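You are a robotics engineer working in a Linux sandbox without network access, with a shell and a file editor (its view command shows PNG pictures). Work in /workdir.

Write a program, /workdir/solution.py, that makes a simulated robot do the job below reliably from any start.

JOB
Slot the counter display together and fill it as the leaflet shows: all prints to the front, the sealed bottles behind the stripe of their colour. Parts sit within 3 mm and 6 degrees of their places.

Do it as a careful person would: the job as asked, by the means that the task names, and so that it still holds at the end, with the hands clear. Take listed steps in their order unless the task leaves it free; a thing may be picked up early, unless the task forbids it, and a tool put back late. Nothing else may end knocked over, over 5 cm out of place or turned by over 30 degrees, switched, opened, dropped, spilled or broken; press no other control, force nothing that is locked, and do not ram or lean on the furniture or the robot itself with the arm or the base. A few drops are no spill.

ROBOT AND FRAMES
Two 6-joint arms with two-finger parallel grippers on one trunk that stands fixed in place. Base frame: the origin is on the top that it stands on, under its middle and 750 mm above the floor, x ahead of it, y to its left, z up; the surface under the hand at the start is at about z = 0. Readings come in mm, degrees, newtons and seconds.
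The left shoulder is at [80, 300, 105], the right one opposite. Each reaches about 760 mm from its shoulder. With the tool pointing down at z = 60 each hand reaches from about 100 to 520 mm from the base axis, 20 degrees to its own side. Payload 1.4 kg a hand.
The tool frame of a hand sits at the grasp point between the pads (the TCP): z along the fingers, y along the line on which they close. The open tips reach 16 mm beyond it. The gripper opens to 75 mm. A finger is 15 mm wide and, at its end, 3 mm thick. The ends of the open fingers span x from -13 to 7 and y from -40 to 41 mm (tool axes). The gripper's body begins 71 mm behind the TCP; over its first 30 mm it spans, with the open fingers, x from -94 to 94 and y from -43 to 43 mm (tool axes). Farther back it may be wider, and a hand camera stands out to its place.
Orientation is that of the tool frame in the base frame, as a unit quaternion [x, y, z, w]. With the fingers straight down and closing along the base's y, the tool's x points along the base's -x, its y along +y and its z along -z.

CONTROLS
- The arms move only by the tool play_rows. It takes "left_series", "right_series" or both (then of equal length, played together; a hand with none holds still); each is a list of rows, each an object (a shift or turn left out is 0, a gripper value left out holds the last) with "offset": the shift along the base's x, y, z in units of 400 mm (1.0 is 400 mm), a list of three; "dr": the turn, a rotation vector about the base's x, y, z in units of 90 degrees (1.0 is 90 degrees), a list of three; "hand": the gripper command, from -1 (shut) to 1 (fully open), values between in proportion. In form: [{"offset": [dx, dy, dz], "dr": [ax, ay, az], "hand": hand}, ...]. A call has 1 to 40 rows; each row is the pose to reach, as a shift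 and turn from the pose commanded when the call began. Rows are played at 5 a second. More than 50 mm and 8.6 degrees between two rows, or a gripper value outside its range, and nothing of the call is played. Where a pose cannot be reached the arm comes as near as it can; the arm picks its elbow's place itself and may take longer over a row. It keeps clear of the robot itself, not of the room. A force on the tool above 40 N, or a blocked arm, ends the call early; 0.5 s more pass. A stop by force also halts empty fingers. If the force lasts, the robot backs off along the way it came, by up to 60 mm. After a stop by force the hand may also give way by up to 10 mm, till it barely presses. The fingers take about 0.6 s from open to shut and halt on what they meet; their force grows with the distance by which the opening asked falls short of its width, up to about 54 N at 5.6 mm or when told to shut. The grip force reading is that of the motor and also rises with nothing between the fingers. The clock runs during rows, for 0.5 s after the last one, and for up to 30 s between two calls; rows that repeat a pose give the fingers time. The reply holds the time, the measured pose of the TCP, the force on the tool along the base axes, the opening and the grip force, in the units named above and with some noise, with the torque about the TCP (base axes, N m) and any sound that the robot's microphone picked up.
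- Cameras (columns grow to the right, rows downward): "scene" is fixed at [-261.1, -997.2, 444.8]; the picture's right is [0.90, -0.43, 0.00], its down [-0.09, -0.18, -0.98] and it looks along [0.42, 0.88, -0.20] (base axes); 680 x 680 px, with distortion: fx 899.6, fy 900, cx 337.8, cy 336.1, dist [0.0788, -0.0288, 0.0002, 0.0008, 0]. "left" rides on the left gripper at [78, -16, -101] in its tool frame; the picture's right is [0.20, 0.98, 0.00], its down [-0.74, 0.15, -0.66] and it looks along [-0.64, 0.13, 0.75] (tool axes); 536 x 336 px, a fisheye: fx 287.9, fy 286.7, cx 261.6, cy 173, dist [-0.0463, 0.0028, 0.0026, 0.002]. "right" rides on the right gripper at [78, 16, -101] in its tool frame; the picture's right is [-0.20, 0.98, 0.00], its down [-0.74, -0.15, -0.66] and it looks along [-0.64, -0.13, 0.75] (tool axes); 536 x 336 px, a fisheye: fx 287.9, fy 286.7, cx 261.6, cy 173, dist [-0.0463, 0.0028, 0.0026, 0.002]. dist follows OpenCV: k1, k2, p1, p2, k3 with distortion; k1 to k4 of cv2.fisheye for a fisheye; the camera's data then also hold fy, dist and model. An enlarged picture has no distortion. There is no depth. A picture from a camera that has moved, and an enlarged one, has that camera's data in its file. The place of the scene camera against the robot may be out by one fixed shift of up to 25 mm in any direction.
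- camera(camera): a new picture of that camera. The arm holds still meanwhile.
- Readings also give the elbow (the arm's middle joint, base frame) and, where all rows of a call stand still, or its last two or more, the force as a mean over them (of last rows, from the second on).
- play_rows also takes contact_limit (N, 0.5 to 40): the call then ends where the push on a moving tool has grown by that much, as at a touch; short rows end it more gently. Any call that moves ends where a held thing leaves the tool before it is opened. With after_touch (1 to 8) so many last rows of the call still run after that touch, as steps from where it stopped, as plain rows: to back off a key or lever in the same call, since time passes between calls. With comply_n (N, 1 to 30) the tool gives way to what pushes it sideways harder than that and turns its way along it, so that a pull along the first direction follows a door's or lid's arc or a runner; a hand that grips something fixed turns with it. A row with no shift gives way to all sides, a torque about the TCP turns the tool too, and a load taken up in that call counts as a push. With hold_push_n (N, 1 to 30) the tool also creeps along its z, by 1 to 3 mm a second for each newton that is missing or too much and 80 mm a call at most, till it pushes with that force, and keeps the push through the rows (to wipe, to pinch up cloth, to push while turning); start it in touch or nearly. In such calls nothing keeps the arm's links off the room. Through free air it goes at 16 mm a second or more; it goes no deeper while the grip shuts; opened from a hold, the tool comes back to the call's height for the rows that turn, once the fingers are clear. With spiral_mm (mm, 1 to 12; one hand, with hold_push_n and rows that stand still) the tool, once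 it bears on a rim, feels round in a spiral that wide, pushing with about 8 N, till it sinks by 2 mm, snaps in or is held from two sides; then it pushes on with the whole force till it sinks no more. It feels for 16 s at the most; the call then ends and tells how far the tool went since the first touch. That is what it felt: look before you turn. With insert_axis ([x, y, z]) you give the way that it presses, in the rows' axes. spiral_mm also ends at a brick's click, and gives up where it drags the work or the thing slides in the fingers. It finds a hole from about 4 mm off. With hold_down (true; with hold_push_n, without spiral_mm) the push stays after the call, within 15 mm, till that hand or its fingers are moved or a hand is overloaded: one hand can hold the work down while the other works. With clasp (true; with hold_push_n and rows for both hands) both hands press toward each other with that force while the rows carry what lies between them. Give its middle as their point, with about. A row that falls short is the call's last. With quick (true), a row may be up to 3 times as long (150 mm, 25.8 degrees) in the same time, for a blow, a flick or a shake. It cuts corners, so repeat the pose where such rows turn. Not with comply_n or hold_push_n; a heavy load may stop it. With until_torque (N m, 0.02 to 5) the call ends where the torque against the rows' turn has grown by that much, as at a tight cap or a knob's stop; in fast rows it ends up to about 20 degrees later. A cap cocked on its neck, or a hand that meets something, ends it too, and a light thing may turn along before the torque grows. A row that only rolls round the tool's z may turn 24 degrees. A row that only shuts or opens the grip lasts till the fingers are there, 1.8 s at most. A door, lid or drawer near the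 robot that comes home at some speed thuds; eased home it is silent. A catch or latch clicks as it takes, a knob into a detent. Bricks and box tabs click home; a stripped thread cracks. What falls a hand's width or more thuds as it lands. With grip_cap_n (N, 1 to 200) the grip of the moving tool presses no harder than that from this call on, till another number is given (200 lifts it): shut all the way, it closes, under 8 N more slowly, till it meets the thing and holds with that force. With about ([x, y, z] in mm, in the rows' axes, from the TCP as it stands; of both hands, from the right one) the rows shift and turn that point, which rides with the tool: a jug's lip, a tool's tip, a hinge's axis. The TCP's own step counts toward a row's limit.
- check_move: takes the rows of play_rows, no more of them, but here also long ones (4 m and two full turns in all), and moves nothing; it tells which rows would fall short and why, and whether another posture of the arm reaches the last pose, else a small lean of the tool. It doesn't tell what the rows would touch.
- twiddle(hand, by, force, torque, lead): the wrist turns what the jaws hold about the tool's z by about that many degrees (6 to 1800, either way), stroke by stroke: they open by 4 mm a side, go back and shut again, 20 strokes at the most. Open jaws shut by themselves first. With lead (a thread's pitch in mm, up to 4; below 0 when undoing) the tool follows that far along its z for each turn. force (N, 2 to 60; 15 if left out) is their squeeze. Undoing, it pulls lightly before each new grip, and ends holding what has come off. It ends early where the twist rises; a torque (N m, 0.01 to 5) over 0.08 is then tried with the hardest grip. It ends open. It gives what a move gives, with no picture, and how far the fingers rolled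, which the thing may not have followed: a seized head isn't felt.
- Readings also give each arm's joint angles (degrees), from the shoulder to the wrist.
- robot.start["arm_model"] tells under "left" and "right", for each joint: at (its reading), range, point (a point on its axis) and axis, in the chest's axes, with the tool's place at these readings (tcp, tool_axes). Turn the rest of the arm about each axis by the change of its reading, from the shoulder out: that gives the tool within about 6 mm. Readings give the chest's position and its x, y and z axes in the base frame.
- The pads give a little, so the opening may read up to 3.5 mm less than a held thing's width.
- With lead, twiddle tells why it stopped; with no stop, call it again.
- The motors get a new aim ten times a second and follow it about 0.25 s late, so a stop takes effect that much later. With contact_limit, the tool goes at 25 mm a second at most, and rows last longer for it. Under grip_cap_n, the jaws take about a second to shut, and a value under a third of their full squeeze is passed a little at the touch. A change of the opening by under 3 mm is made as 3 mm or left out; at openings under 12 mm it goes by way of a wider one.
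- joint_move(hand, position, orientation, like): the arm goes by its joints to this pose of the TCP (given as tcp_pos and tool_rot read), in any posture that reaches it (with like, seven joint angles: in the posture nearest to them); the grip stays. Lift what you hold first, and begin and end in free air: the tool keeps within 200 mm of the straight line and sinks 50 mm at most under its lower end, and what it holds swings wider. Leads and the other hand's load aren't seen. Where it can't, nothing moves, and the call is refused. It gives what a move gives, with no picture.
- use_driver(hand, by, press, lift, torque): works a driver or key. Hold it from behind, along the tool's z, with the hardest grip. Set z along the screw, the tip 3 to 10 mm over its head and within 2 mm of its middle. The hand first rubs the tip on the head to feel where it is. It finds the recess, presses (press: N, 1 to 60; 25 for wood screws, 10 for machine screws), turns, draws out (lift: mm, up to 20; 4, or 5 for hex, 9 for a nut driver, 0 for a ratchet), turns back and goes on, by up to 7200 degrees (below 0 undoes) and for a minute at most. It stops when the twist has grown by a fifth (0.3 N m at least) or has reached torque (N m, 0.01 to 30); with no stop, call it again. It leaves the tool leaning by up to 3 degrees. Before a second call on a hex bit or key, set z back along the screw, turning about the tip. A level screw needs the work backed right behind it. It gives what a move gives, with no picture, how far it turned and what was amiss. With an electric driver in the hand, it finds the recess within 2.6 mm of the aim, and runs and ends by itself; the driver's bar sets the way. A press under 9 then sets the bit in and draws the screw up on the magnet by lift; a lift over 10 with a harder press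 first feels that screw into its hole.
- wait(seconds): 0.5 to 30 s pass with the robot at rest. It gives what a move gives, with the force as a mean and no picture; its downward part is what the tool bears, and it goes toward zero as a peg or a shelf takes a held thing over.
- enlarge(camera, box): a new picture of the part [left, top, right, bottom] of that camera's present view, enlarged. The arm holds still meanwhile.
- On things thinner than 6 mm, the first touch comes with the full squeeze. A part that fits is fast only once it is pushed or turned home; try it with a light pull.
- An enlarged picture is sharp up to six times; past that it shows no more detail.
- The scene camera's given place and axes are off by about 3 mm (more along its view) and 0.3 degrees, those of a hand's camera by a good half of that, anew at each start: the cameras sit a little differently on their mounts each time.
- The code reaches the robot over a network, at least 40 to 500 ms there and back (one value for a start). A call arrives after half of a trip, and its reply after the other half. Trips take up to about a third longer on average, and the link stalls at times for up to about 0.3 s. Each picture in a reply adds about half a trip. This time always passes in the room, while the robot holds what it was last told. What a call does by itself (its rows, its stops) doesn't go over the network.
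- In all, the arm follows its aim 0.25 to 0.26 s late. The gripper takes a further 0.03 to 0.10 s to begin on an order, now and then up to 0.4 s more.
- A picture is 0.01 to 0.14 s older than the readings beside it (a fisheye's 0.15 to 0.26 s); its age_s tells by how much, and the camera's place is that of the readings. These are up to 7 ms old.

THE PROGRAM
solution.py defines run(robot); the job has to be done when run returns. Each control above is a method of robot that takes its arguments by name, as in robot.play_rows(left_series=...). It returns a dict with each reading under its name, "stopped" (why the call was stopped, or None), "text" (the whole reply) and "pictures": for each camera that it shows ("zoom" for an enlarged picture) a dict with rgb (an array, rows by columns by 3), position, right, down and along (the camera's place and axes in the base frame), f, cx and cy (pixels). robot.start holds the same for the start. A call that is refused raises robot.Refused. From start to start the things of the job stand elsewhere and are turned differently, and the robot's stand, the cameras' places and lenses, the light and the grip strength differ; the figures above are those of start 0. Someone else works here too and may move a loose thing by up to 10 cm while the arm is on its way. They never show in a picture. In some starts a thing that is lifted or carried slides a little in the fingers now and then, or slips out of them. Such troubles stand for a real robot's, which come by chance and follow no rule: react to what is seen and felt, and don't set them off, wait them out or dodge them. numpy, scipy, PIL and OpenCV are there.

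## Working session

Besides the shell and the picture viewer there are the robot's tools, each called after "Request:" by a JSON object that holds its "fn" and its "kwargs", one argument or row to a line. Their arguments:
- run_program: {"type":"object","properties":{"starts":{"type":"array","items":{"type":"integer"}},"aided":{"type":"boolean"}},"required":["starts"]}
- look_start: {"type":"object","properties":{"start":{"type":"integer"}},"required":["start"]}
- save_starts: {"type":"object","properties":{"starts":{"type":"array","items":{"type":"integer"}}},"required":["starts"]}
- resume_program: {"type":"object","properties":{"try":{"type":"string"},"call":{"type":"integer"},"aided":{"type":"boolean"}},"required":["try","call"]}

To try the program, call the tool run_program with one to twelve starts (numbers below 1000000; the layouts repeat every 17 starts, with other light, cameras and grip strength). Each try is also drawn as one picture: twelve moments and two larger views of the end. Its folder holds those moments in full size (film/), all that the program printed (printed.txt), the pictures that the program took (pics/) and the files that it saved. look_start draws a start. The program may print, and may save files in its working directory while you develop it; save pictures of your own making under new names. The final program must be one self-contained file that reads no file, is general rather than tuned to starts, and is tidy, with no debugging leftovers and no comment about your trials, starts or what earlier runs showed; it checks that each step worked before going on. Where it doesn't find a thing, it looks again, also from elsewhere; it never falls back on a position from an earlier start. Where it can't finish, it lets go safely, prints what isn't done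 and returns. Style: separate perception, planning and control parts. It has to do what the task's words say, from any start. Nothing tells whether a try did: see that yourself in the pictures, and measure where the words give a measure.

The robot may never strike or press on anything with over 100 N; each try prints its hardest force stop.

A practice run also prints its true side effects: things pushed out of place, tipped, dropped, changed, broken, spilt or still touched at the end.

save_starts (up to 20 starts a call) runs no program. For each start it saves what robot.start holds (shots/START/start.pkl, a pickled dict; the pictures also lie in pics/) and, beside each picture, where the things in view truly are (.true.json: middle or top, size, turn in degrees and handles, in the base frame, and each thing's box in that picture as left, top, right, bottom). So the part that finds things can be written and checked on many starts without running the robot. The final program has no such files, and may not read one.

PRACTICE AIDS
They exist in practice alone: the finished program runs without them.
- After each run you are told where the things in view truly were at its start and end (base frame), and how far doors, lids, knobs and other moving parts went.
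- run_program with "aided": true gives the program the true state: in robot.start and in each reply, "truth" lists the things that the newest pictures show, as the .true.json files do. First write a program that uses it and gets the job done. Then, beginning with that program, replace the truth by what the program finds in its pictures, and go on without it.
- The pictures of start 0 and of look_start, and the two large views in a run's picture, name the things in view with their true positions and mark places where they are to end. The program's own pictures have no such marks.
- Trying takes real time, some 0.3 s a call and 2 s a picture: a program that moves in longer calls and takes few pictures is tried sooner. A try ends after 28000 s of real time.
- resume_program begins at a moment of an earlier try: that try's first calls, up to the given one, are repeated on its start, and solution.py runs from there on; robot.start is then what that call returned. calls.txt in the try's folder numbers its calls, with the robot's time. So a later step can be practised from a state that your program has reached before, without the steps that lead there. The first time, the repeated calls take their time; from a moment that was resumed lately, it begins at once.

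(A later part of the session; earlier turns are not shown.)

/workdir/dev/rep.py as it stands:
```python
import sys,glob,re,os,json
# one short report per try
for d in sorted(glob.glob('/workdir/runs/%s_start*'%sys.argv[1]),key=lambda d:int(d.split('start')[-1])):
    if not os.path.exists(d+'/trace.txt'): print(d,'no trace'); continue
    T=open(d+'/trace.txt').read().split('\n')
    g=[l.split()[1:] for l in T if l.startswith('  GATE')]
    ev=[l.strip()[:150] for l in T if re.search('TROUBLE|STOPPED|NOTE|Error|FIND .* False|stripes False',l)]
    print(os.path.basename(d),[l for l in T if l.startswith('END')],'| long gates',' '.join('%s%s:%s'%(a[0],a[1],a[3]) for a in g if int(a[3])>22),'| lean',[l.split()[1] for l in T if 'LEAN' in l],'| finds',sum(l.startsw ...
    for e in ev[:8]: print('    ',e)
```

```bash
cd /workdir; ls; wc -l src/*; python3 dev/rep.py 021 2>&1 | head -200
```

```text
__pycache__
bak
build.sh
dev
mont.py
pics
runs
shots
solution.py
src
start0
v
  162 src/1_geom.py
  160 src/2_things.py
   64 src/3_view.py
  192 src/4_edges.py
   77 src/4b_bottles.py
  119 src/5_scene.py
  109 src/6a_kin.py
   89 src/6b_plans.py
  162 src/7_arm.py
  351 src/8_job.py
 1485 total
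021_start0 ['END call 555 t 825.5 cpu 145.862386598'] | long gates rsb40:25 | lean ['7.5', '-6.5', '9.0', '-6.0', '9.0', '-5.5'] | finds 1
     TROUBLE 431 Moved('the base is not where it was')
     FIND base False [293.  241.1   0.5  -0.3  -0.4  -0.3]
021_start2 ['END call 1330 t 2158.8 cpu 497.396194108'] | long gates sign47:132 | lean [] | finds 1
     TROUBLE 682 Trouble('it does not enter its slot')
     TROUBLE 946 Trouble('it does not enter its slot')
     TROUBLE 1321 Trouble('it does not enter its slot')
021_start3 ['END call 541 t 721.3 cpu 129.828714817'] | long gates  | lean ['8.0', '-6.0', '6.0', '-5.5'] | finds 1
021_start4 ['END call 458 t 601.5 cpu 123.720514887'] | long gates lsb40:51 | lean [] | finds 1
     TROUBLE 428 Moved('the base is not where it was')
     FIND base False [298.7 282.8  -0.   -0.1   0.3   0.4]
     TROUBLE 435 Moved('the base is not where it was')
     FIND base False [299.7 283.   -1.1  -0.4  -0.    0.2]
     TROUBLE 442 Moved('the base is not where it was')
021_start5 ['END call 510 t 817.7 cpu 130.694532325'] | long gates  | lean ['7.5', '-7.5', '6.5', '-11.0', '6.5', '-8.0'] | finds 1
     TROUBLE 484 Trouble('it leans')
     TROUBLE 496 Trouble('the fingers missed it')
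     TROUBLE 508 Trouble('the fingers missed it')
021_start6 ['END call 545 t 866.4 cpu 132.25228565'] | long gates  | lean ['7.5', '-11.5', '9.0', '-9.0', '4.5', '-9.5'] | finds 1
     TROUBLE 519 Trouble('it leans')
     TROUBLE 531 Trouble('the fingers missed it')
     TROUBLE 543 Trouble('the fingers missed it')
021_start7 ['END call 830 t 1169.5 cpu 158.520574041'] | long gates  | lean ['7.0', '-9.0', '9.0', '-8.5', '7.0', '-11.0'] | finds 1
     TROUBLE 291 Trouble('it does not enter its slot')
     TROUBLE 386 Trouble('it does not sit in its place')
     TROUBLE 804 Trouble('it leans')
     TROUBLE 816 Trouble('the fingers missed it')
     TROUBLE 828 Trouble('the fingers missed it')
021_start8 ['END call 620 t 919.2 cpu 148.989299352'] | long gates lsd25:71 | lean ['9.5', '9.0', '-10.5', '4.0', '-9.0', '7.0'] | finds 1
     TROUBLE 594 Trouble('it leans')
     TROUBLE 606 Trouble('the fingers missed it')
     TROUBLE 618 Trouble('the fingers missed it')
021_start9 ['END call 549 t 697.4 cpu 130.099077453'] | long gates  | lean ['6.5', '-11.0', '9.0', '-5.5'] | finds 1
021_start10 ['END call 582 t 809.7 cpu 160.904533146'] | long gates  | lean ['7.0', '-8.0', '9.0', '-7.5', '6.0', '-6.0', '7.0', '-5.0'] | finds 1
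     TROUBLE 24 Moved('the rack is not where it was')
     TROUBLE 37 Moved('the rack is not where it was')
     TROUBLE 536 Trouble('it leans')
     TROUBLE 548 Trouble('the fingers missed it')
021_start11 ['END call 614 t 865.0 cpu 151.002064104'] | long gates sign47:32 | lean ['7.5', '-10.0', '4.5', '-11.5', '6.5', '-11.5'] | finds 1
     TROUBLE 588 Trouble('it leans')
     TROUBLE 600 Trouble('the fingers missed it')
     TROUBLE 612 Trouble('the fingers missed it')
021_start12 ['END call 63 t 112.5 cpu 29.658046496'] | long gates  | lean [] | finds 0
     TROUBLE 32 Trouble('the fingers missed it')
     TROUBLE 50 Trouble('the fingers missed it')
     TROUBLE 61 Moved('the rack is not where it was')
```

```bash
cd /workdir; cat src/8_job.py
```

```text
class Job:
    """The leaflet's steps."""

    def __init__(self, robot):
        self.left, self.right = Arm(robot, "left"), Arm(robot, "right")
        self.scene = Scene([self.left.fingers, self.right.fingers])
        self.base, self.rack, self.boards = self.scene.base, self.scene.rack, self.scene.boards

    def steps(self):
        """The sign is taken up first because it stands in the way of the boards beside it."""
        steps = [("find the base and the rack", self.survey), ("take up the sign", self.take_sign)]
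        steps += [("fit the " + name, partial(self.fit_board, self.boards[name])) for name in FRAME]
        for row, x in (("back", PITCH / 2 - 0.4), ("front", -PITCH / 2)):
            for column, y in (("right", -PITCH), ("middle", 0), ("left", PITCH)):
                steps.append((f"fill the {row} {column} cell", partial(self.fit_bottle, x, y)))
        return steps + [("fit the sign", self.fit_sign), ("fit the price ticket", self.fit_ticket)]

    # ---- finding the base and the rack

    def survey(self):
        arm = self.left
        for hand in (self.left, self.right):
            hand.move(raised(hand.tool))
        view = self.find([self.base, self.rack])
        self.calibrate(arm, [on_table(self.base) @ station for station in LEFT_STATIONS], view)
        view = arm.look()
        self.scene.update(view, [self.base])
        self.scene.note_white(view)

    def find(self, missing):
        """Searches from one station after another till the things are found. Returns the last picture."""
        arm = self.left
        for station in SEARCH_STATIONS:
            arm.move(raised(arm.tool), station, opening=None if arm.load else 75)
            view = arm.look()
            missing = [root for root in missing if not self.scene.find(view, root)]
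            if not missing:
                return view
        raise Trouble(f"the {missing[0].name} is not found")

    def calibrate(self, arm, stations, view=None, known=()):
        """Looks at the base and the rack from several stations, and learns the arm's errors from that."""
        sightings = []
        for station in [None] * (view is not None) + stations:
            if station is not None:
                arm.move(station, opening=10)
                arm.learn()
                view = arm.look()
            for root in (self.base, self.rack):
                before, rough = root.offset, len(sightings) < 4
                root.play = np.array((20, 20, 20, 5, 5, 5) if rough else ON_TABLE, float)
                if self.scene.update(view, self.scene.on(root), COARSE if rough else FINE)[root] > 0.45:
                    sightings.append((arm.angles, arm.read_camera, root, inverse(view.pose) @ root.pose))
                root.put(None, before, ON_TABLE)
                if sightings:
                    calibrate(arm.kinematics, sightings, known)
                arm.locate(view.read_pose)
                view.pose = arm.camera.pose

    # ---- bringing a held part into its seat

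    def tool_for(self, arm, part, place):
        """The tool's pose that brings a held part to a place given from its seat."""
        return self.base.pose @ part.seat @ place @ inverse(part.pose) @ arm.tool

    def place_of(self, part):
        return inverse(self.base.pose @ part.seat) @ part.pose

    def watch(self, arm, part, close=True):
        """Looks at a held part and the display, with the left hand's camera. Returns how well the base agrees."""
        scene, bottle = self.scene, isinstance(part, Bottle)
        around = np.vstack([apply(part.pose, part.foot * 1.2), apply(self.base.pose @ part.seat, part.foot * 1.2)])
        around = np.vstack([around + 25 * axis for axis in (X, -X, Y, -Y)])
        if bottle:
            around = np.vstack([around, apply(part.pose, part.shape.corners)])
        view = self.left.look(around if close else None)
        things = [thing for thing in scene.on(self.base) if not isinstance(thing, Bottle)]
        agreement = scene.update(view, things + [part], FINE if close and arm is self.left else COARSE)
        scene.follow(view, part, agreement[part])
        if bottle:
            scene.note_print(view, part)
        part.put(part.carrier, part.offset, BOTTLE_IN_HAND if bottle else IN_HAND if arm is self.left else IN_OTHER_HAND)
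        if bottle or arm is self.right:
            arm.lead_with(part)
        return agreement[self.base]

    def hover(self, arm, part, place, within):
        """Brings a held part to a place by sight."""
        for _ in range(5):
            goal = self.tool_for(arm, part, place)
            arm.move(goal, step=12)
            arm.correct(goal, within, 2)
            self.watch(arm, part)
            miss = np.abs(apply(self.place_of(part), part.foot) - apply(place, part.foot)).max(axis=0)
            if np.all(miss < (1.3 * within, within, 3)):
                return

    def pass_gate(self, arm, part, over, inside, within):
        """Lowers a held part into a slot. Where it lands on the rim, it starts again from against its slide."""
        bias = np.eye(4)
        for _ in range(10):
            self.hover(arm, part, bias @ over, within)
            before = self.place_of(part)[:3, 3]
            arm.move(self.tool_for(arm, part, bias @ inside), step=2.5)
            self.watch(arm, part)
            if np.max((apply(self.place_of(part), part.foot) - apply(inside, part.foot))[:, 2]) < 7:
                return
            bias = shift(*np.clip(0.3 * (before - self.place_of(part)[:3, 3]), -1.2, 1.2)[:2])
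        raise Trouble("it does not enter its slot")

    def lower(self, arm, part, plan, within=0.8):
        """Brings a held part down into its seat, and lets go of it there."""
        if self.watch(arm, part, close=False) < 0.25 and self.watch(arm, part, close=False) < 0.25:
            raise Moved(self.base)
        for place in plan.way:
            self.hover(arm, part, place, 2.0)
        for over, inside in plan.gates:
            self.pass_gate(arm, part, over, inside, within)
        for press in (5, 8, 11):
            arm.move(self.tool_for(arm, part, shift(z=-press) @ plan.home), step=5)
            self.watch(arm, part)
            if apply(self.place_of(part), part.foot)[:, 2].max() < 2:
                break
        arm.move(self.tool_for(arm, part, shift(z=-1) @ plan.home))
        place = self.place_of(part)
        arm.release()
        part.put(self.base, part.seat @ place, LET_GO)

    def check_seat(self, part, plan):
        """Looks whether a part that was let go sits in its place."""
        view = self.left.look()
        self.scene.update(view, [thing for thing in self.scene.on(self.base) if thing is not part])
        self.scene.best_of(view, part, [part.seat @ plan.home, part.offset], LET_GO)
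        if np.abs(apply(self.place_of(part), part.foot) - part.foot).max() > 3.5:
            raise Trouble("it does not sit in its place")
        part.home, part.play = part.seat, np.array(plan.play, float)

    # ---- boards

    def pick(self, arm, board, approach):
        """Takes a board by its faces and draws it up out of its slot."""
        root, grasp = board.carrier, PLANS[board.name].grasp

        def goal():
            return on_table(board, board.pose[2, 3]) @ grasp

        arm.move(approach @ goal(), opening=24)
        agreement = self.scene.update(arm.look(), self.scene.on(root), COARSE)
        if max(agreement[root], agreement[board]) < 0.3:
            raise Moved(root)
        near = moved(goal(), 0.2 * six_of(approach))
        arm.move(near, step=20)
        arm.correct(near, 1.5)
        self.scene.update(arm.look(), self.scene.on(root))
        held = goal()
        arm.move(held, step=8)
        arm.correct(held, 1.2, 2)
        if not arm.grip(board):
            arm.release()
            arm.move(approach @ held, step=12)
            raise Trouble("the fingers missed it")
        inside, flat = inverse(arm.tool) @ board.pose, inverse(grasp)
        flat[[0, 2], 3] = inside[[0, 2], 3]
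        board.put(arm.camera, inverse(arm.camera.pose) @ arm.tool @ flat, (1.5, 1.5, 1.5, 0.7, 1, 0.7))
        arm.move(shift(z=28 if root is self.rack else 60) @ held, step=7)

    def fit_board(self, board):
        arm, plan = self.left, PLANS[board.name]
        if arm.load is None:
            arm.move(raised(arm.tool), raised(on_table(board) @ plan.grasp), opening=24)
            self.pick(arm, board, shift(z=55))
        start = self.tool_for(arm, board, plan.way[0])
        arm.move(shift(0, 30, 70) @ arm.tool, shift(z=100 - plan.way[0][2, 3]) @ start, shift(z=6) @ start)
        self.lower(arm, board, plan)
        arm.move(shift(z=30) @ arm.tool, step=12)
        self.check_seat(board, plan)

    def take_sign(self):
        arm = self.right
        self.left.move(on_table(self.base) @ LEFT_STATIONS[-1])
        self.calibrate(arm, [on_table(self.rack) @ station for station in RIGHT_STATIONS], known=(self.base, self.rack))
        self.pick(arm, self.boards["sign"], shift(y=-60))
        arm.move(shift(0, -150, 5) @ arm.tool, step=20)

    def fit_sign(self):
        """The right hand brings the sign, and the left one watches from behind the display."""
        arm, sign, plan = self.right, self.boards["sign"], PLANS["sign"]
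        station = on_table(self.base) @ SIGN_STATION
        self.left.move(raised(self.left.tool), shift(0, 40, 30) @ station, station, opening=2)
        self.scene.update(self.left.look(), self.scene.on(self.base), COARSE)
        if arm.load is None:
            self.pick(arm, sign, shift(y=-60))
        else:
            start = self.tool_for(arm, sign, plan.way[0])
            arm.move(shift(10, -200, 15) @ start, shift(10, 0, 10) @ start, step=25)
        sign.play = np.array((6, 6, 6, 1.5, 1.5, 1.5))
        self.lower(arm, sign, plan)
        arm.move(shift(0, -60, 20) @ arm.tool, step=12)
        self.check_seat(sign, plan)
        arm.move(shift(30, -330, 30) @ arm.tool, step=25)
        self.left.move(*(on_table(self.base) @ tool_pose((x, y, 175), -90) for x, y in ((135, 130), (-100, 130), (-100, -60))))

    def fit_ticket(self):
        """The ticket has play enough to lean: where it does, a finger pushes it just past upright."""
        arm, ticket = self.left, self.boards["price ticket"]
        self.fit_board(ticket)
        by, side = 2.1, 0
        for _ in range(6):
            view = arm.look(apply(self.base.pose @ ticket.seat, ticket.shape.corners * (2.5, 40, 1)))
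            self.scene.update(view, [thing for thing in self.scene.on(self.base) if thing is not ticket])
            lean = self.scene.note_lean(view, ticket)
            if -6 < lean < 3:
                return arm.move(shift(-40, 0, 100) @ arm.tool)
            by, side = by + 0.7 if np.sign(lean) == side else 2.1, np.sign(lean)
            beside, pushed = (self.base.pose @ ticket.seat @ nudge(side, 14, depth) for depth in (-7, by))
            arm.move(shift(z=15) @ beside, beside, step=5, opening=14)
            arm.move(moved(beside, 0.8 * difference(pushed, beside)), step=2)
            arm.learn()
            arm.move(pushed, step=2)
            arm.move(shift(z=10) @ pushed, shift(z=30) @ beside, step=3)
        raise Trouble("it leans")

    # ---- bottles

    def read_stripes(self):
        arm = self.left
        for lift in (0, 25):
            arm.move(raised(arm.tool), on_table(self.base, lift) @ STRIPE_STATION, opening=75)
            view = arm.look()
            self.scene.update(view, self.scene.on(self.base), COARSE)
            if self.scene.note_stripes(view):
                return
        self.scene.stripes = {}
        raise Trouble("the stripes cannot be read")

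    def find_bottles(self, stations):
        arm, views = self.left, []
        for station in stations:
            arm.move(raised(arm.tool), on_table(self.base) @ station, opening=75)
            views.append(arm.look())
        self.scene.note_bottles(views)

    def sight_bottle(self, bottle):
        """Looks at a loose bottle from where the hand is. Returns whether it stands about where it was."""
        view = self.left.look(apply(bottle.pose, bottle.shape.corners * (1.8, 1.8, 1)))
        x, y = bottle.pose[:2, 3]
        spots = [spot for spot in self.scene.loose_spots([view], (x - 20, x + 20), (y - 20, y + 20)) if spot[1] == bottle.kind]
        if not spots:
            return False
        bottle.put(None, flat_pose(*spots[0][2:], yaw_of(bottle.pose), 2), STANDING)
        return self.scene.update(view, [bottle], COARSE)[bottle] > 0.45 and self.scene.note_print(view, bottle)

    def take_bottle(self, bottle):
        """Takes a bottle by its cover from above. Returns whether that worked."""
        arm = self.left
        station = flat_pose(*bottle.pose[:2, 3], bearing(arm.kinematics, bottle.pose)) @ tool_pose((-40, 0, 165), 0, 10)
        arm.move(raised(arm.tool), station, opening=50)
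        arm.learn()
        if not self.sight_bottle(bottle):
            return False
        grasp, flip = bottle_grasp(arm.kinematics, bottle, self.base.pose @ bottle.seat)
        bottle.offset = bottle.offset @ flat_pose(0, 0, flip)
        for height in (38, 14):
            goal = shift(z=height) @ on_table(bottle, bottle.pose[2, 3]) @ grasp
            arm.move(goal, step=15 if height < 20 else 35, opening=42)
            arm.correct(goal, 2)
            if not self.sight_bottle(bottle):
                return False
        goal = on_table(bottle, bottle.pose[2, 3]) @ grasp
        arm.move(goal, step=8)
        arm.correct(goal, 1.2, 2)
        if not arm.grip(bottle):
            arm.move(arm.tool, opening=42)
            return False
        bottle.put(arm.camera, inverse(arm.camera.pose) @ bottle.pose, (4, 4, 1, 2, 2, 1))
        arm.lead_with(bottle)
        arm.move(shift(z=25) @ arm.tool, step=10)
        return True

    def fetch_bottle(self, kind, seat):
        for stations in (None, BOTTLE_STATIONS, BOTTLE_STATIONS, MORE_BOTTLE_STATIONS, MORE_BOTTLE_STATIONS):
            if stations:
                self.find_bottles(stations)
            for bottle in self.scene.bottles:
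                if bottle.kind == kind and bottle.carrier is None:
                    bottle.seat = seat
                    if self.take_bottle(bottle):
                        return
        raise Trouble(f"no {kind} bottle is found")

    def fit_bottle(self, x, y):
        arm = self.left
        if not self.scene.stripes:
            self.read_stripes()
        if arm.load is None:
            self.fetch_bottle(self.scene.stripes[y], flat_pose(x, y, 0, TILE_TOP))
        bottle = arm.load
        above = [self.tool_for(arm, bottle, shift(z=z)) for z in (CARRY_HEIGHT - TILE_TOP, 112)]
        arm.move(shift(z=CARRY_HEIGHT - bottle.pose[2, 3]) @ arm.tool, *above, step=25)
        self.lower(arm, bottle, BOTTLE_PLAN, 1.2)
        arm.move(shift(z=42) @ arm.tool, step=12)
        self.check_seat(bottle, BOTTLE_PLAN)

    # ---- when things go wrong

    def attempt(self, step):
        """Does a step, and starts it again where it fails."""
        for tries_left in (2, 1, 0):
            try:
                return step()
            except Moved as moved_thing:
                if not tries_left:
                    raise
                self.find([moved_thing.thing])
            except Slipped:
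                raise
            except Trouble:
                if not tries_left:
                    raise

    def stand_down(self):
        """Sets what the hands hold back where it was taken, and lifts them clear."""
        for arm, away in ((self.left, shift(z=60)), (self.right, shift(0, -150, 20))):
            try:
                if arm.load is not None:
                    height = max(arm.tool[2, 3] + 60, arm.taken_at[2, 3] + (150 if arm is self.left else 30))
                    over = shift(z=25) @ arm.taken_at
                    arm.move(*(shift(z=height - tool[2, 3]) @ tool for tool in (arm.tool, over)), over, step=20)
                    arm.correct(over, 0.8, 3)
                    arm.move(arm.taken_at, step=4)
                    arm.release()
                    arm.move(away @ arm.tool, step=15)
                arm.move(raised(arm.tool))
            except Trouble:
                continue


def run(robot):
    job = Job(robot)
    steps = job.steps()
    for done, (name, step) in enumerate(steps):
        try:
            job.attempt(step)
        except (Trouble, robot.Refused) as trouble:
            print(f"Could not {name}: {trouble}.")
            job.stand_down()
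            print("Not done:", "; ".join(name for name, _ in steps[done:]))
            return
    print("The display is put together and filled.")
```

```bash
cd /workdir; cat src/1_geom.py src/2_things.py src/3_view.py
```

```text
"""Slots the counter display together and fills it, following its leaflet.

The file has four parts: geometry and the shapes of the things, perception, planning, and control.
Lengths are in mm and angles in degrees. A pose is a 4 x 4 matrix.
"""
from collections import namedtuple
from copy import copy
from functools import partial

import cv2
import numpy as np
from scipy.optimize import least_squares
from scipy.spatial import ConvexHull
from scipy.spatial.transform import Rotation

# ======================================================================================
# Geometry
# ======================================================================================

X, Y, Z = np.eye(3)


def pose(rotation=None, position=(0, 0, 0)):
    matrix = np.eye(4)
    if rotation is not None:
        matrix[:3, :3] = rotation
    matrix[:3, 3] = position
    return matrix


def shift(x=0.0, y=0.0, z=0.0):
    return pose(None, (x, y, z))


def turn(vector):
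    """Rotation matrix of a rotation vector in degrees."""
    return cv2.Rodrigues(np.radians(np.asarray(vector, float)))[0]


def turn_vector(rotation):
    return np.degrees(Rotation.from_matrix(rotation).as_rotvec())


def flat_pose(x, y, yaw, z=0.0):
    return pose(turn(Z * yaw), (x, y, z))


def yaw_of(matrix):
    return np.degrees(np.arctan2(matrix[1, 0], matrix[0, 0]))


def inverse(matrix):
    return pose(matrix[:3, :3].T, -matrix[:3, :3].T @ matrix[:3, 3])


def apply(matrix, points):
    return np.asarray(points, float) @ matrix[:3, :3].T + matrix[:3, 3]


def small_pose(six):
    return pose(turn(six[3:]), six[:3])


def six_of(matrix):
    return np.r_[matrix[:3, 3], turn_vector(matrix[:3, :3])]


def difference(goal, now):
    """Shift and turn, along the outer frame's axes, that lead from one pose to another."""
    return np.r_[goal[:3, 3] - now[:3, 3], turn_vector(goal[:3, :3] @ now[:3, :3].T)]


def moved(matrix, six):
    return pose(turn(six[3:]) @ matrix[:3, :3], matrix[:3, 3] + six[:3])


def unit(vectors):
    vectors = np.asarray(vectors, float)
    return vectors / np.maximum(np.linalg.norm(vectors, axis=-1, keepdims=True), 1e-9)


def wrap(angle, period=360.0):
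    return (angle + period / 2) % period - period / 2


def tool_pose(position, yaw=0.0, lean=0.0):
    """Fingers down, then leaned so that they point toward the heading yaw."""
    return pose(turn(Z * yaw) @ turn(-Y * lean) @ np.diag([-1.0, 1.0, -1.0]), position)


class Solid:
    """A convex solid with rounded edges: its face planes, and its edges with the faces that meet there."""

    def __init__(self, corners, colour, radius=0.0):
        self.corners = np.asarray(corners, float)
        self.colour, self.radius = colour, radius
        planes = ConvexHull(self.corners).equations
        self.planes = planes[np.sort(np.unique(planes.round(4) + 0.0, axis=0, return_index=True)[1])]
        on_plane = np.abs(self.corners @ self.planes[:, :3].T + self.planes[:, 3]) < 1e-4
        self.edges = []
        for i in range(len(self.planes)):
            for j in range(i):
                ends = self.corners[on_plane[:, i] & on_plane[:, j]]
                if len(ends) == 2:
                    self.edges.append((ends[0], ends[1], self.planes[i, :3], self.planes[j, :3]))


def box(xs, ys, zs, colour, radius=0.0):
    return Solid([(x, y, z) for x in xs for y in ys for z in zs], colour, radius)


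class Shape:
    """A rigid group of solids, with points spread along their edges."""

    def __init__(self, solids, spacing=3.0):
        self.solids = solids
        faces = max(len(solid.planes) for solid in solids)
        self.planes = np.array([np.resize(solid.planes, (faces, 4)) for solid in solids], np.float32)
        self.colours = np.array([solid.colour for solid in solids], float)
        self.corners = np.vstack([solid.corners for solid in solids])
        self.middle = (self.corners.min(axis=0) + self.corners.max(axis=0)) / 2
        self.extent = np.linalg.norm(self.corners - self.middle, axis=1).max()
        rows = []
        for index, solid in enumerate(solids):
            for start, end, normal_a, normal_b in solid.edges:
                length = np.linalg.norm(end - start)
                margin = min(solid.radius + 0.7, 0.4 * length)
                count = max(2, round((length - 2 * margin) / spacing))
                for along in np.linspace(margin, length - margin, count):
                    tangent = (end - start) / length
                    rows.append(np.r_[start + along * tangent, tangent, normal_a, normal_b, solid.radius, index])
        rows = np.array(rows)
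        self.points, self.tangents = rows[:, 0:3], rows[:, 3:6]
        self.normals_a, self.normals_b = rows[:, 6:9], rows[:, 9:12]
        self.radii, self.owners = rows[:, 12], rows[:, 13].astype(int)

    def cast(self, origin, directions):
        """For each ray: the distance to the first solid met (inf if none), that solid, and the face's normal."""
        normals = self.planes[..., :3]
        height = normals @ origin.astype(np.float32) + self.planes[..., 3]
        slope = (directions.astype(np.float32) @ normals.reshape(-1, 3).T).reshape(-1, *height.shape)
        slope[np.abs(slope) < 1e-7] = 1e-7
        reach = -height / slope
        entries = np.where(slope < 0, reach, -np.inf)
        entry, leave = entries.max(axis=2), np.where(slope > 0, reach, np.inf).min(axis=2)
        entry = np.where((entry < leave) & (entry > 0), entry, np.inf)
        solid = entry.argmin(axis=1)
        rays = np.arange(len(directions))
        return entry[rays, solid], solid, normals[solid, entries[rays, solid].argmax(axis=1)]

    def outline(self, eye):
        """The edge points that face the eye, moved onto the rounding; with the side on which each looks outward."""
        sight = unit(eye - self.points)
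        facing_a, facing_b = np.sum(sight * self.normals_a, 1), np.sum(sight * self.normals_b, 1)
        middle = self.normals_a + self.normals_b
        axis = self.points - middle * (self.radii / (1 + np.sum(self.normals_a * self.normals_b, 1)))[:, None]
        across = unit(np.cross(self.tangents, sight))
        across *= np.where(np.sum(across * middle, 1) < 0, -1, 1)[:, None]
        crease = np.minimum(facing_a, facing_b) > 0.03
        points = axis + self.radii[:, None] * np.where(crease[:, None], unit(middle), across)
        return points, across, crease, np.maximum(facing_a, facing_b) > 0.03



# ======================================================================================
# The things of the job
# ======================================================================================

TABLE, WHITE, PLATE, GRIPPER = (60, 38, 20), (190, 195, 190), (40, 45, 52), (35, 35, 38)
KRAFT, TEAL, RACK, RAIL = (135, 110, 75), (20, 85, 90), (115, 85, 62), (75, 55, 38)
YELLOW, GREEN, PINK, PAPER = (170, 145, 20), (35, 115, 70), (140, 70, 115), (170, 172, 175)
LIQUID = (123, 113, 65)
BOTTLE_COLOURS = {"lemon": ((145, 121, 35), (116, 106, 77)),      # the label's bands, and the sprayer
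                  "mint": ((66, 138, 95), (81, 115, 104)),
                  "rose": ((128, 72, 100), (112, 84, 104))}
PRINTS = {"lemon": "06711110864443056433457036322363085333840",    # the word's ink, 0 to 9, every 3 degrees round the label
          "mint": "00000039443445802830853335701149211000000",
          "rose": "00001852247304632236402643453067333310000"}

FLOOR, TILE_TOP, POST_TOP = 12.0, 20.0, 52.0     # heights on the display's base
PITCH = 45.0                                     # from one bottle's cell to the next
RACK_FLOOR = 8.0
ON_TABLE = (4, 4, 4, 1, 1, 1)
BOTTLE_HEIGHT, LABEL_RADIUS = 120.5, 19.7


class Thing:
    """A rigid thing that is carried by another, by a hand's camera, or (carrier None) by the room.

    home is where it is expected on its carrier, play how far it may be from there (three shifts and three
    turns along its own axes), and offset where it was last seen.
    """

    def __init__(self, name, shape):
        self.name, self.shape = name, shape
        self.put(None, np.eye(4), ON_TABLE)

    def put(self, carrier, home, play):
        self.carrier, self.home, self.offset, self.play = carrier, home, home, np.array(play, float)

    @property
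    def pose(self):
        return self.offset if self.carrier is None else self.carrier.pose @ self.offset


class Board(Thing):
    """A board of the kit. Its x runs along it, its y through it and its z up from the middle of its foot."""

    squeeze = 200
    slides = [pose(turn(Y * angle), (x, 0, z)) for x, angle in ((0, 0), (-8, 0), (8, 0), (-6, 9), (6, -9)) for z in (0, -10)]

    def __init__(self, name, solids, slot, seat, sag=0.0):
        super().__init__(name, Shape(solids, 2.0))
        self.length, self.thickness, self.height = np.ptp(self.shape.corners, axis=0)
        self.foot = np.array([-X, X]) * self.length / 2
        self.in_rack = pose(turn(Y * sag) @ turn(Z * -90), (slot_x(slot), 0, RACK_FLOOR))
        self.seat = flat_pose(*seat, FLOOR)


class Round(Shape):
    """A bottle's shape about its z, with the rings and flanks at which its colour changes."""

    def __init__(self, band, cap):
        def drum(profile, colour):
            angles = np.radians(np.arange(0, 360, 36))
            return Solid([(r * np.cos(a), r * np.sin(a), z) for r, z in profile for a in angles], colour)

        def tint(colour):
            return np.subtract(colour, np.mean(colour))

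        super().__init__([drum(((21, 0), (21, 62)), LIQUID), drum(((21, 62), (12, 74)), LIQUID),
                          drum(((12.5, 74), (11, BOTTLE_HEIGHT)), cap)], 50.0)
        to_liquid = tint(LIQUID) - tint(band)
        self.rings = [(LABEL_RADIUS, 21.5, (3, 65), -to_liquid, 0.4), (LABEL_RADIUS, 24.7, (3, 65), -tint(band), 1),
                      (LABEL_RADIUS, 43.9, (3, 65), tint(band), 1), (LABEL_RADIUS, 53.5, (3, 65), to_liquid, 0.6),
                      (9.2, 75.7, (5, 65), tint(cap) - tint(LIQUID), 0.4), (6.55, 115.9, (95, 175), -tint(cap), 1)]
        self.flanks = [(LABEL_RADIUS, (45, 53), -tint(band), 0.6), (LABEL_RADIUS, (26, 43), -np.array(PAPER), 0.4),
                       (10.7, (80, 92), -tint(cap), 0.5), (6.9, (102, 115), -tint(cap), 0.8)]


class Bottle(Thing):
    """A sealed bottle. Its z runs up from the middle of its foot, and its prints face along its x, both ways."""

    squeeze, thickness = 35, 19.5      # it is held by its clear cover
    slides = [pose(turn(Y * angle), (-2 * angle, 0, z)) for angle in (0, -6, 6) for z in (0, -10)]

    def __init__(self, kind):
        super().__init__(kind + " bottle", Round(*BOTTLE_COLOURS[kind]))
        self.kind, self.seat = kind, None
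        self.foot = np.array([-X, X]) * LABEL_RADIUS


def slot_x(slot):
    return -119.0 + 34.0 * slot


def base_shape():
    solids = [box((-82, 62), (-85, 85), (0, FLOOR), PLATE, 2.0)]
    for x in (-PITCH / 2, PITCH / 2):
        for y in (-PITCH, 0, PITCH):
            solids.append(box((x - 20.55, x + 20.55), (y - 20.55, y + 20.55), (FLOOR, TILE_TOP), WHITE, 1.1))
    pillars = (((37.45, 43.1), (60, 65.6)), ((42.4, 53.5), (64.85, 76.05)),
               ((37.45, 42.4), (70.45, 76.05)), ((47.95, 53.5), (60, 64.85)))
    for a in (-1, 1):
        for b in (-1, 1):
            solids += [box(a * np.array(xs), b * np.array(ys), (FLOOR, POST_TOP), WHITE, 1.0) for xs, ys in pillars]
        solids.append(box((-71 + 1.4 * a, -71 + 7.6 * a), (-31, 31), (FLOOR, TILE_TOP), WHITE, 1.0))
        solids.append(box((-74, -68), (26 * a, 32 * a), (FLOOR, TILE_TOP), WHITE, 1.0))
    return Shape(solids, 2.5)


def rack_shape():
    solids = [box((-135.3, 135.3), (-72.1, 72.1), (0, RACK_FLOOR), RACK, 1.3)]
    for slot, thickness in enumerate((2, 3, 3, 3, 4, 4, 4, 4)):
        for a in (-1, 1):
            xs = slot_x(slot) + a * (thickness / 2 + np.array([0.3, 6.6]))
            solids.append(box(xs, (-34.8, 34.8), (RACK_FLOOR, 19.5 if slot < 4 else 26), RAIL, 1.3))
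    return Shape(solids, 4.0)


def kit():
    """The boards by their names, each with its slot in the rack and its seat (x, y, yaw) on the base."""
    def sheet(outline, thickness, colour):
        return Solid([(x, y, z) for x, z in outline for y in (-thickness / 2, thickness / 2)], colour)

    def plain(xs, zs, thickness, colour):
        return sheet([(x, z) for x in xs for z in zs], thickness, colour)

    def label(xs, zs, colour):
        return box(xs, (-2.05, -1.9), zs, colour)

    side = [sheet([(-42, 0), (42, 0), (42, 85), (-42, 52.3)], 4, TEAL)]
    short = [plain((-43, 43), (25, 50), 3, KRAFT)] + [plain((1.9 * a, 43 * a), (0, 25), 3, KRAFT) for a in (-1, 1)]
    long = [plain((-65.5, 65.5), (0, 25), 3, KRAFT),
            sheet([(a * x, z) for a in (-1, 1) for x, z in ((20.6, 25), (20.6, 47.6), (18.2, 50))], 3, KRAFT)]
    for a in (-1, 1):
        wing = ((24.4, 25), (24.4, 47.6), (26.8, 50), (65.5, 50), (65.5, 25))
        long.append(sheet([(a * x, z) for x, z in wing], 3, KRAFT))
    front = [plain((-64.5, 64.5), (0, 52), 4, TEAL)]
    front += [label((x, x + 39.4), (8.6, 48.7), colour) for x, colour in ((-59.1, YELLOW), (-19.7, GREEN), (19.7, PINK))]
    sign = [plain((-64.5, 64.5), (0, 185), 4, TEAL),
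            label((-58.7, 58.7), (141.3, 182.3), PAPER), label((-58.7, 58.7), (134, 141.3), YELLOW)]
    boards = [Board("left side board", side, 5, (0, 68, 0)),
              Board("right side board", side, 6, (0, -68, 0)),
              Board("long divider", long, 3, (0, 0, -90)),
              Board("left short divider", short, 2, (0, PITCH / 2, 0), -3),
              Board("right short divider", short, 1, (0, -PITCH / 2, 0), -3),
              Board("front board", front, 4, (-45.5, 0, -90)),
              Board("sign", sign, 7, (45.5, 0, -90), 2),
              Board("price ticket", [plain((-25, 25), (0, 32), 2, YELLOW)], 0, (-71, 0, -90), 2)]
    return {board.name: board for board in boards}


def gripper_shape(opening, margin=2.5):
    """Fingers and body in the tool's frame, a little larger than they are."""
    solids = [box((-94, 32), (-45, 45), (-101, -66), GRIPPER)]
    for a in (-1, 1):
        inner = max(opening / 2 - margin, 0)
        tip = [(x, a * y, 16 + margin) for x in (-8 - margin, 7.5 + margin) for y in (inner, opening / 2 + 3 + margin)]
        root = [(x, a * y, -68) for x in (-90, 14 + margin) for y in (inner, opening / 2 + 25 + margin)]
        solids.append(Solid(tip + root, GRIPPER))
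    return Shape(solids, 8.0)

# ======================================================================================
# Perception
# ======================================================================================

class View:
    """One picture with its lens. Points are given in the camera's frame: right, down, along."""

    def __init__(self, picture):
        self.rgb = np.asarray(picture["rgb"], np.float32)
        self.height, self.width = self.rgb.shape[:2]
        self.focal = np.array([picture["f"], picture.get("fy", picture["f"])], float)
        self.centre = np.array([picture["cx"], picture["cy"]], float)
        self.model = picture.get("model") if "dist" in picture else None
        self.dist = np.asarray(picture.get("dist", ()), float)
        axes = np.column_stack([picture["right"], picture["down"], picture["along"]])
        self.read_pose = pose(Rotation.from_matrix(axes).as_matrix(), picture["position"])
        self.pose = self.read_pose
        self.smooth = cv2.GaussianBlur(self.rgb, (0, 0), 0.7)

    def project(self, points):
        x, y, z = np.moveaxis(np.asarray(points, float), -1, 0)
        if self.model == "fisheye":
            radius = np.maximum(np.hypot(x, y), 1e-9)
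            angle = np.arctan2(radius, z)
            bent = np.minimum(angle, 1.3) ** 2
            scale = angle * (1 + bent * np.polyval(self.dist[::-1], bent)) / radius
            x, y = x * scale, y * scale
        else:
            z = np.maximum(z, 1e-3)
            x, y = x / z, y / z
            if self.model is not None:
                k1, k2, p1, p2, k3 = self.dist
                r2 = np.minimum(x * x + y * y, 2.0)
                scale = 1 + r2 * (k1 + r2 * (k2 + r2 * k3))
                x, y = (x * scale + 2 * p1 * x * y + p2 * (r2 + 2 * x * x),
                        y * scale + p1 * (r2 + 2 * y * y) + 2 * p2 * x * y)
        return np.stack([x, y], -1) * self.focal + self.centre

    def shows(self, points):
        pixels = self.project(points)
        return (points[..., 2] > 20) & np.all((pixels >= 3) & (pixels <= (self.width - 4, self.height - 4)), axis=-1)

    def sample(self, pixels, image=None):
        """Colours at an array (rows, columns, 2) of pixel places."""
        pixels = np.clip(pixels, -10, 5000).astype(np.float32)
        return cv2.remap(self.smooth if image is None else image, pixels[..., 0], pixels[..., 1],
                         cv2.INTER_LINEAR, borderMode=cv2.BORDER_REPLICATE)

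    def find_steps(self, pixels, normals, colours, either_way, reach):
        """Along each normal: where, near the pixel, the picture gains most of the colour; and how much."""
        if len(pixels) == 0:
            return np.zeros(0), np.zeros(0)
        offsets = np.arange(-np.ceil(reach) - 1, np.ceil(reach) + 1.1, 0.5)
        line = pixels[:, None] + offsets[None, :, None] * normals[:, None]
        along = (normals[:, ::-1] * (-1, 1))[:, None]
        profile = sum(self.sample(line + k * along) for k in (-1.2, 0.0, 1.2)) / 3
        rise = np.einsum("nsc,nc->ns", profile[:, 2:] - profile[:, :-2], colours)
        rise = np.where(either_way[:, None], np.abs(rise), rise)
        before, top, after, offsets = rise[:, :-2], rise[:, 1:-1], rise[:, 2:], offsets[2:-2]
        peaks = np.where((top >= before) & (top > after), top, 0)
        best = np.arange(len(pixels)), np.argmax(peaks * np.exp(-0.7 * (offsets / reach) ** 2), axis=1)
        bend = np.maximum(2 * top[best] - before[best] - after[best], 1e-6)
        return offsets[best[1]] + np.clip(0.25 * (after[best] - before[best]) / bend, -0.25, 0.25), peaks[best]
```

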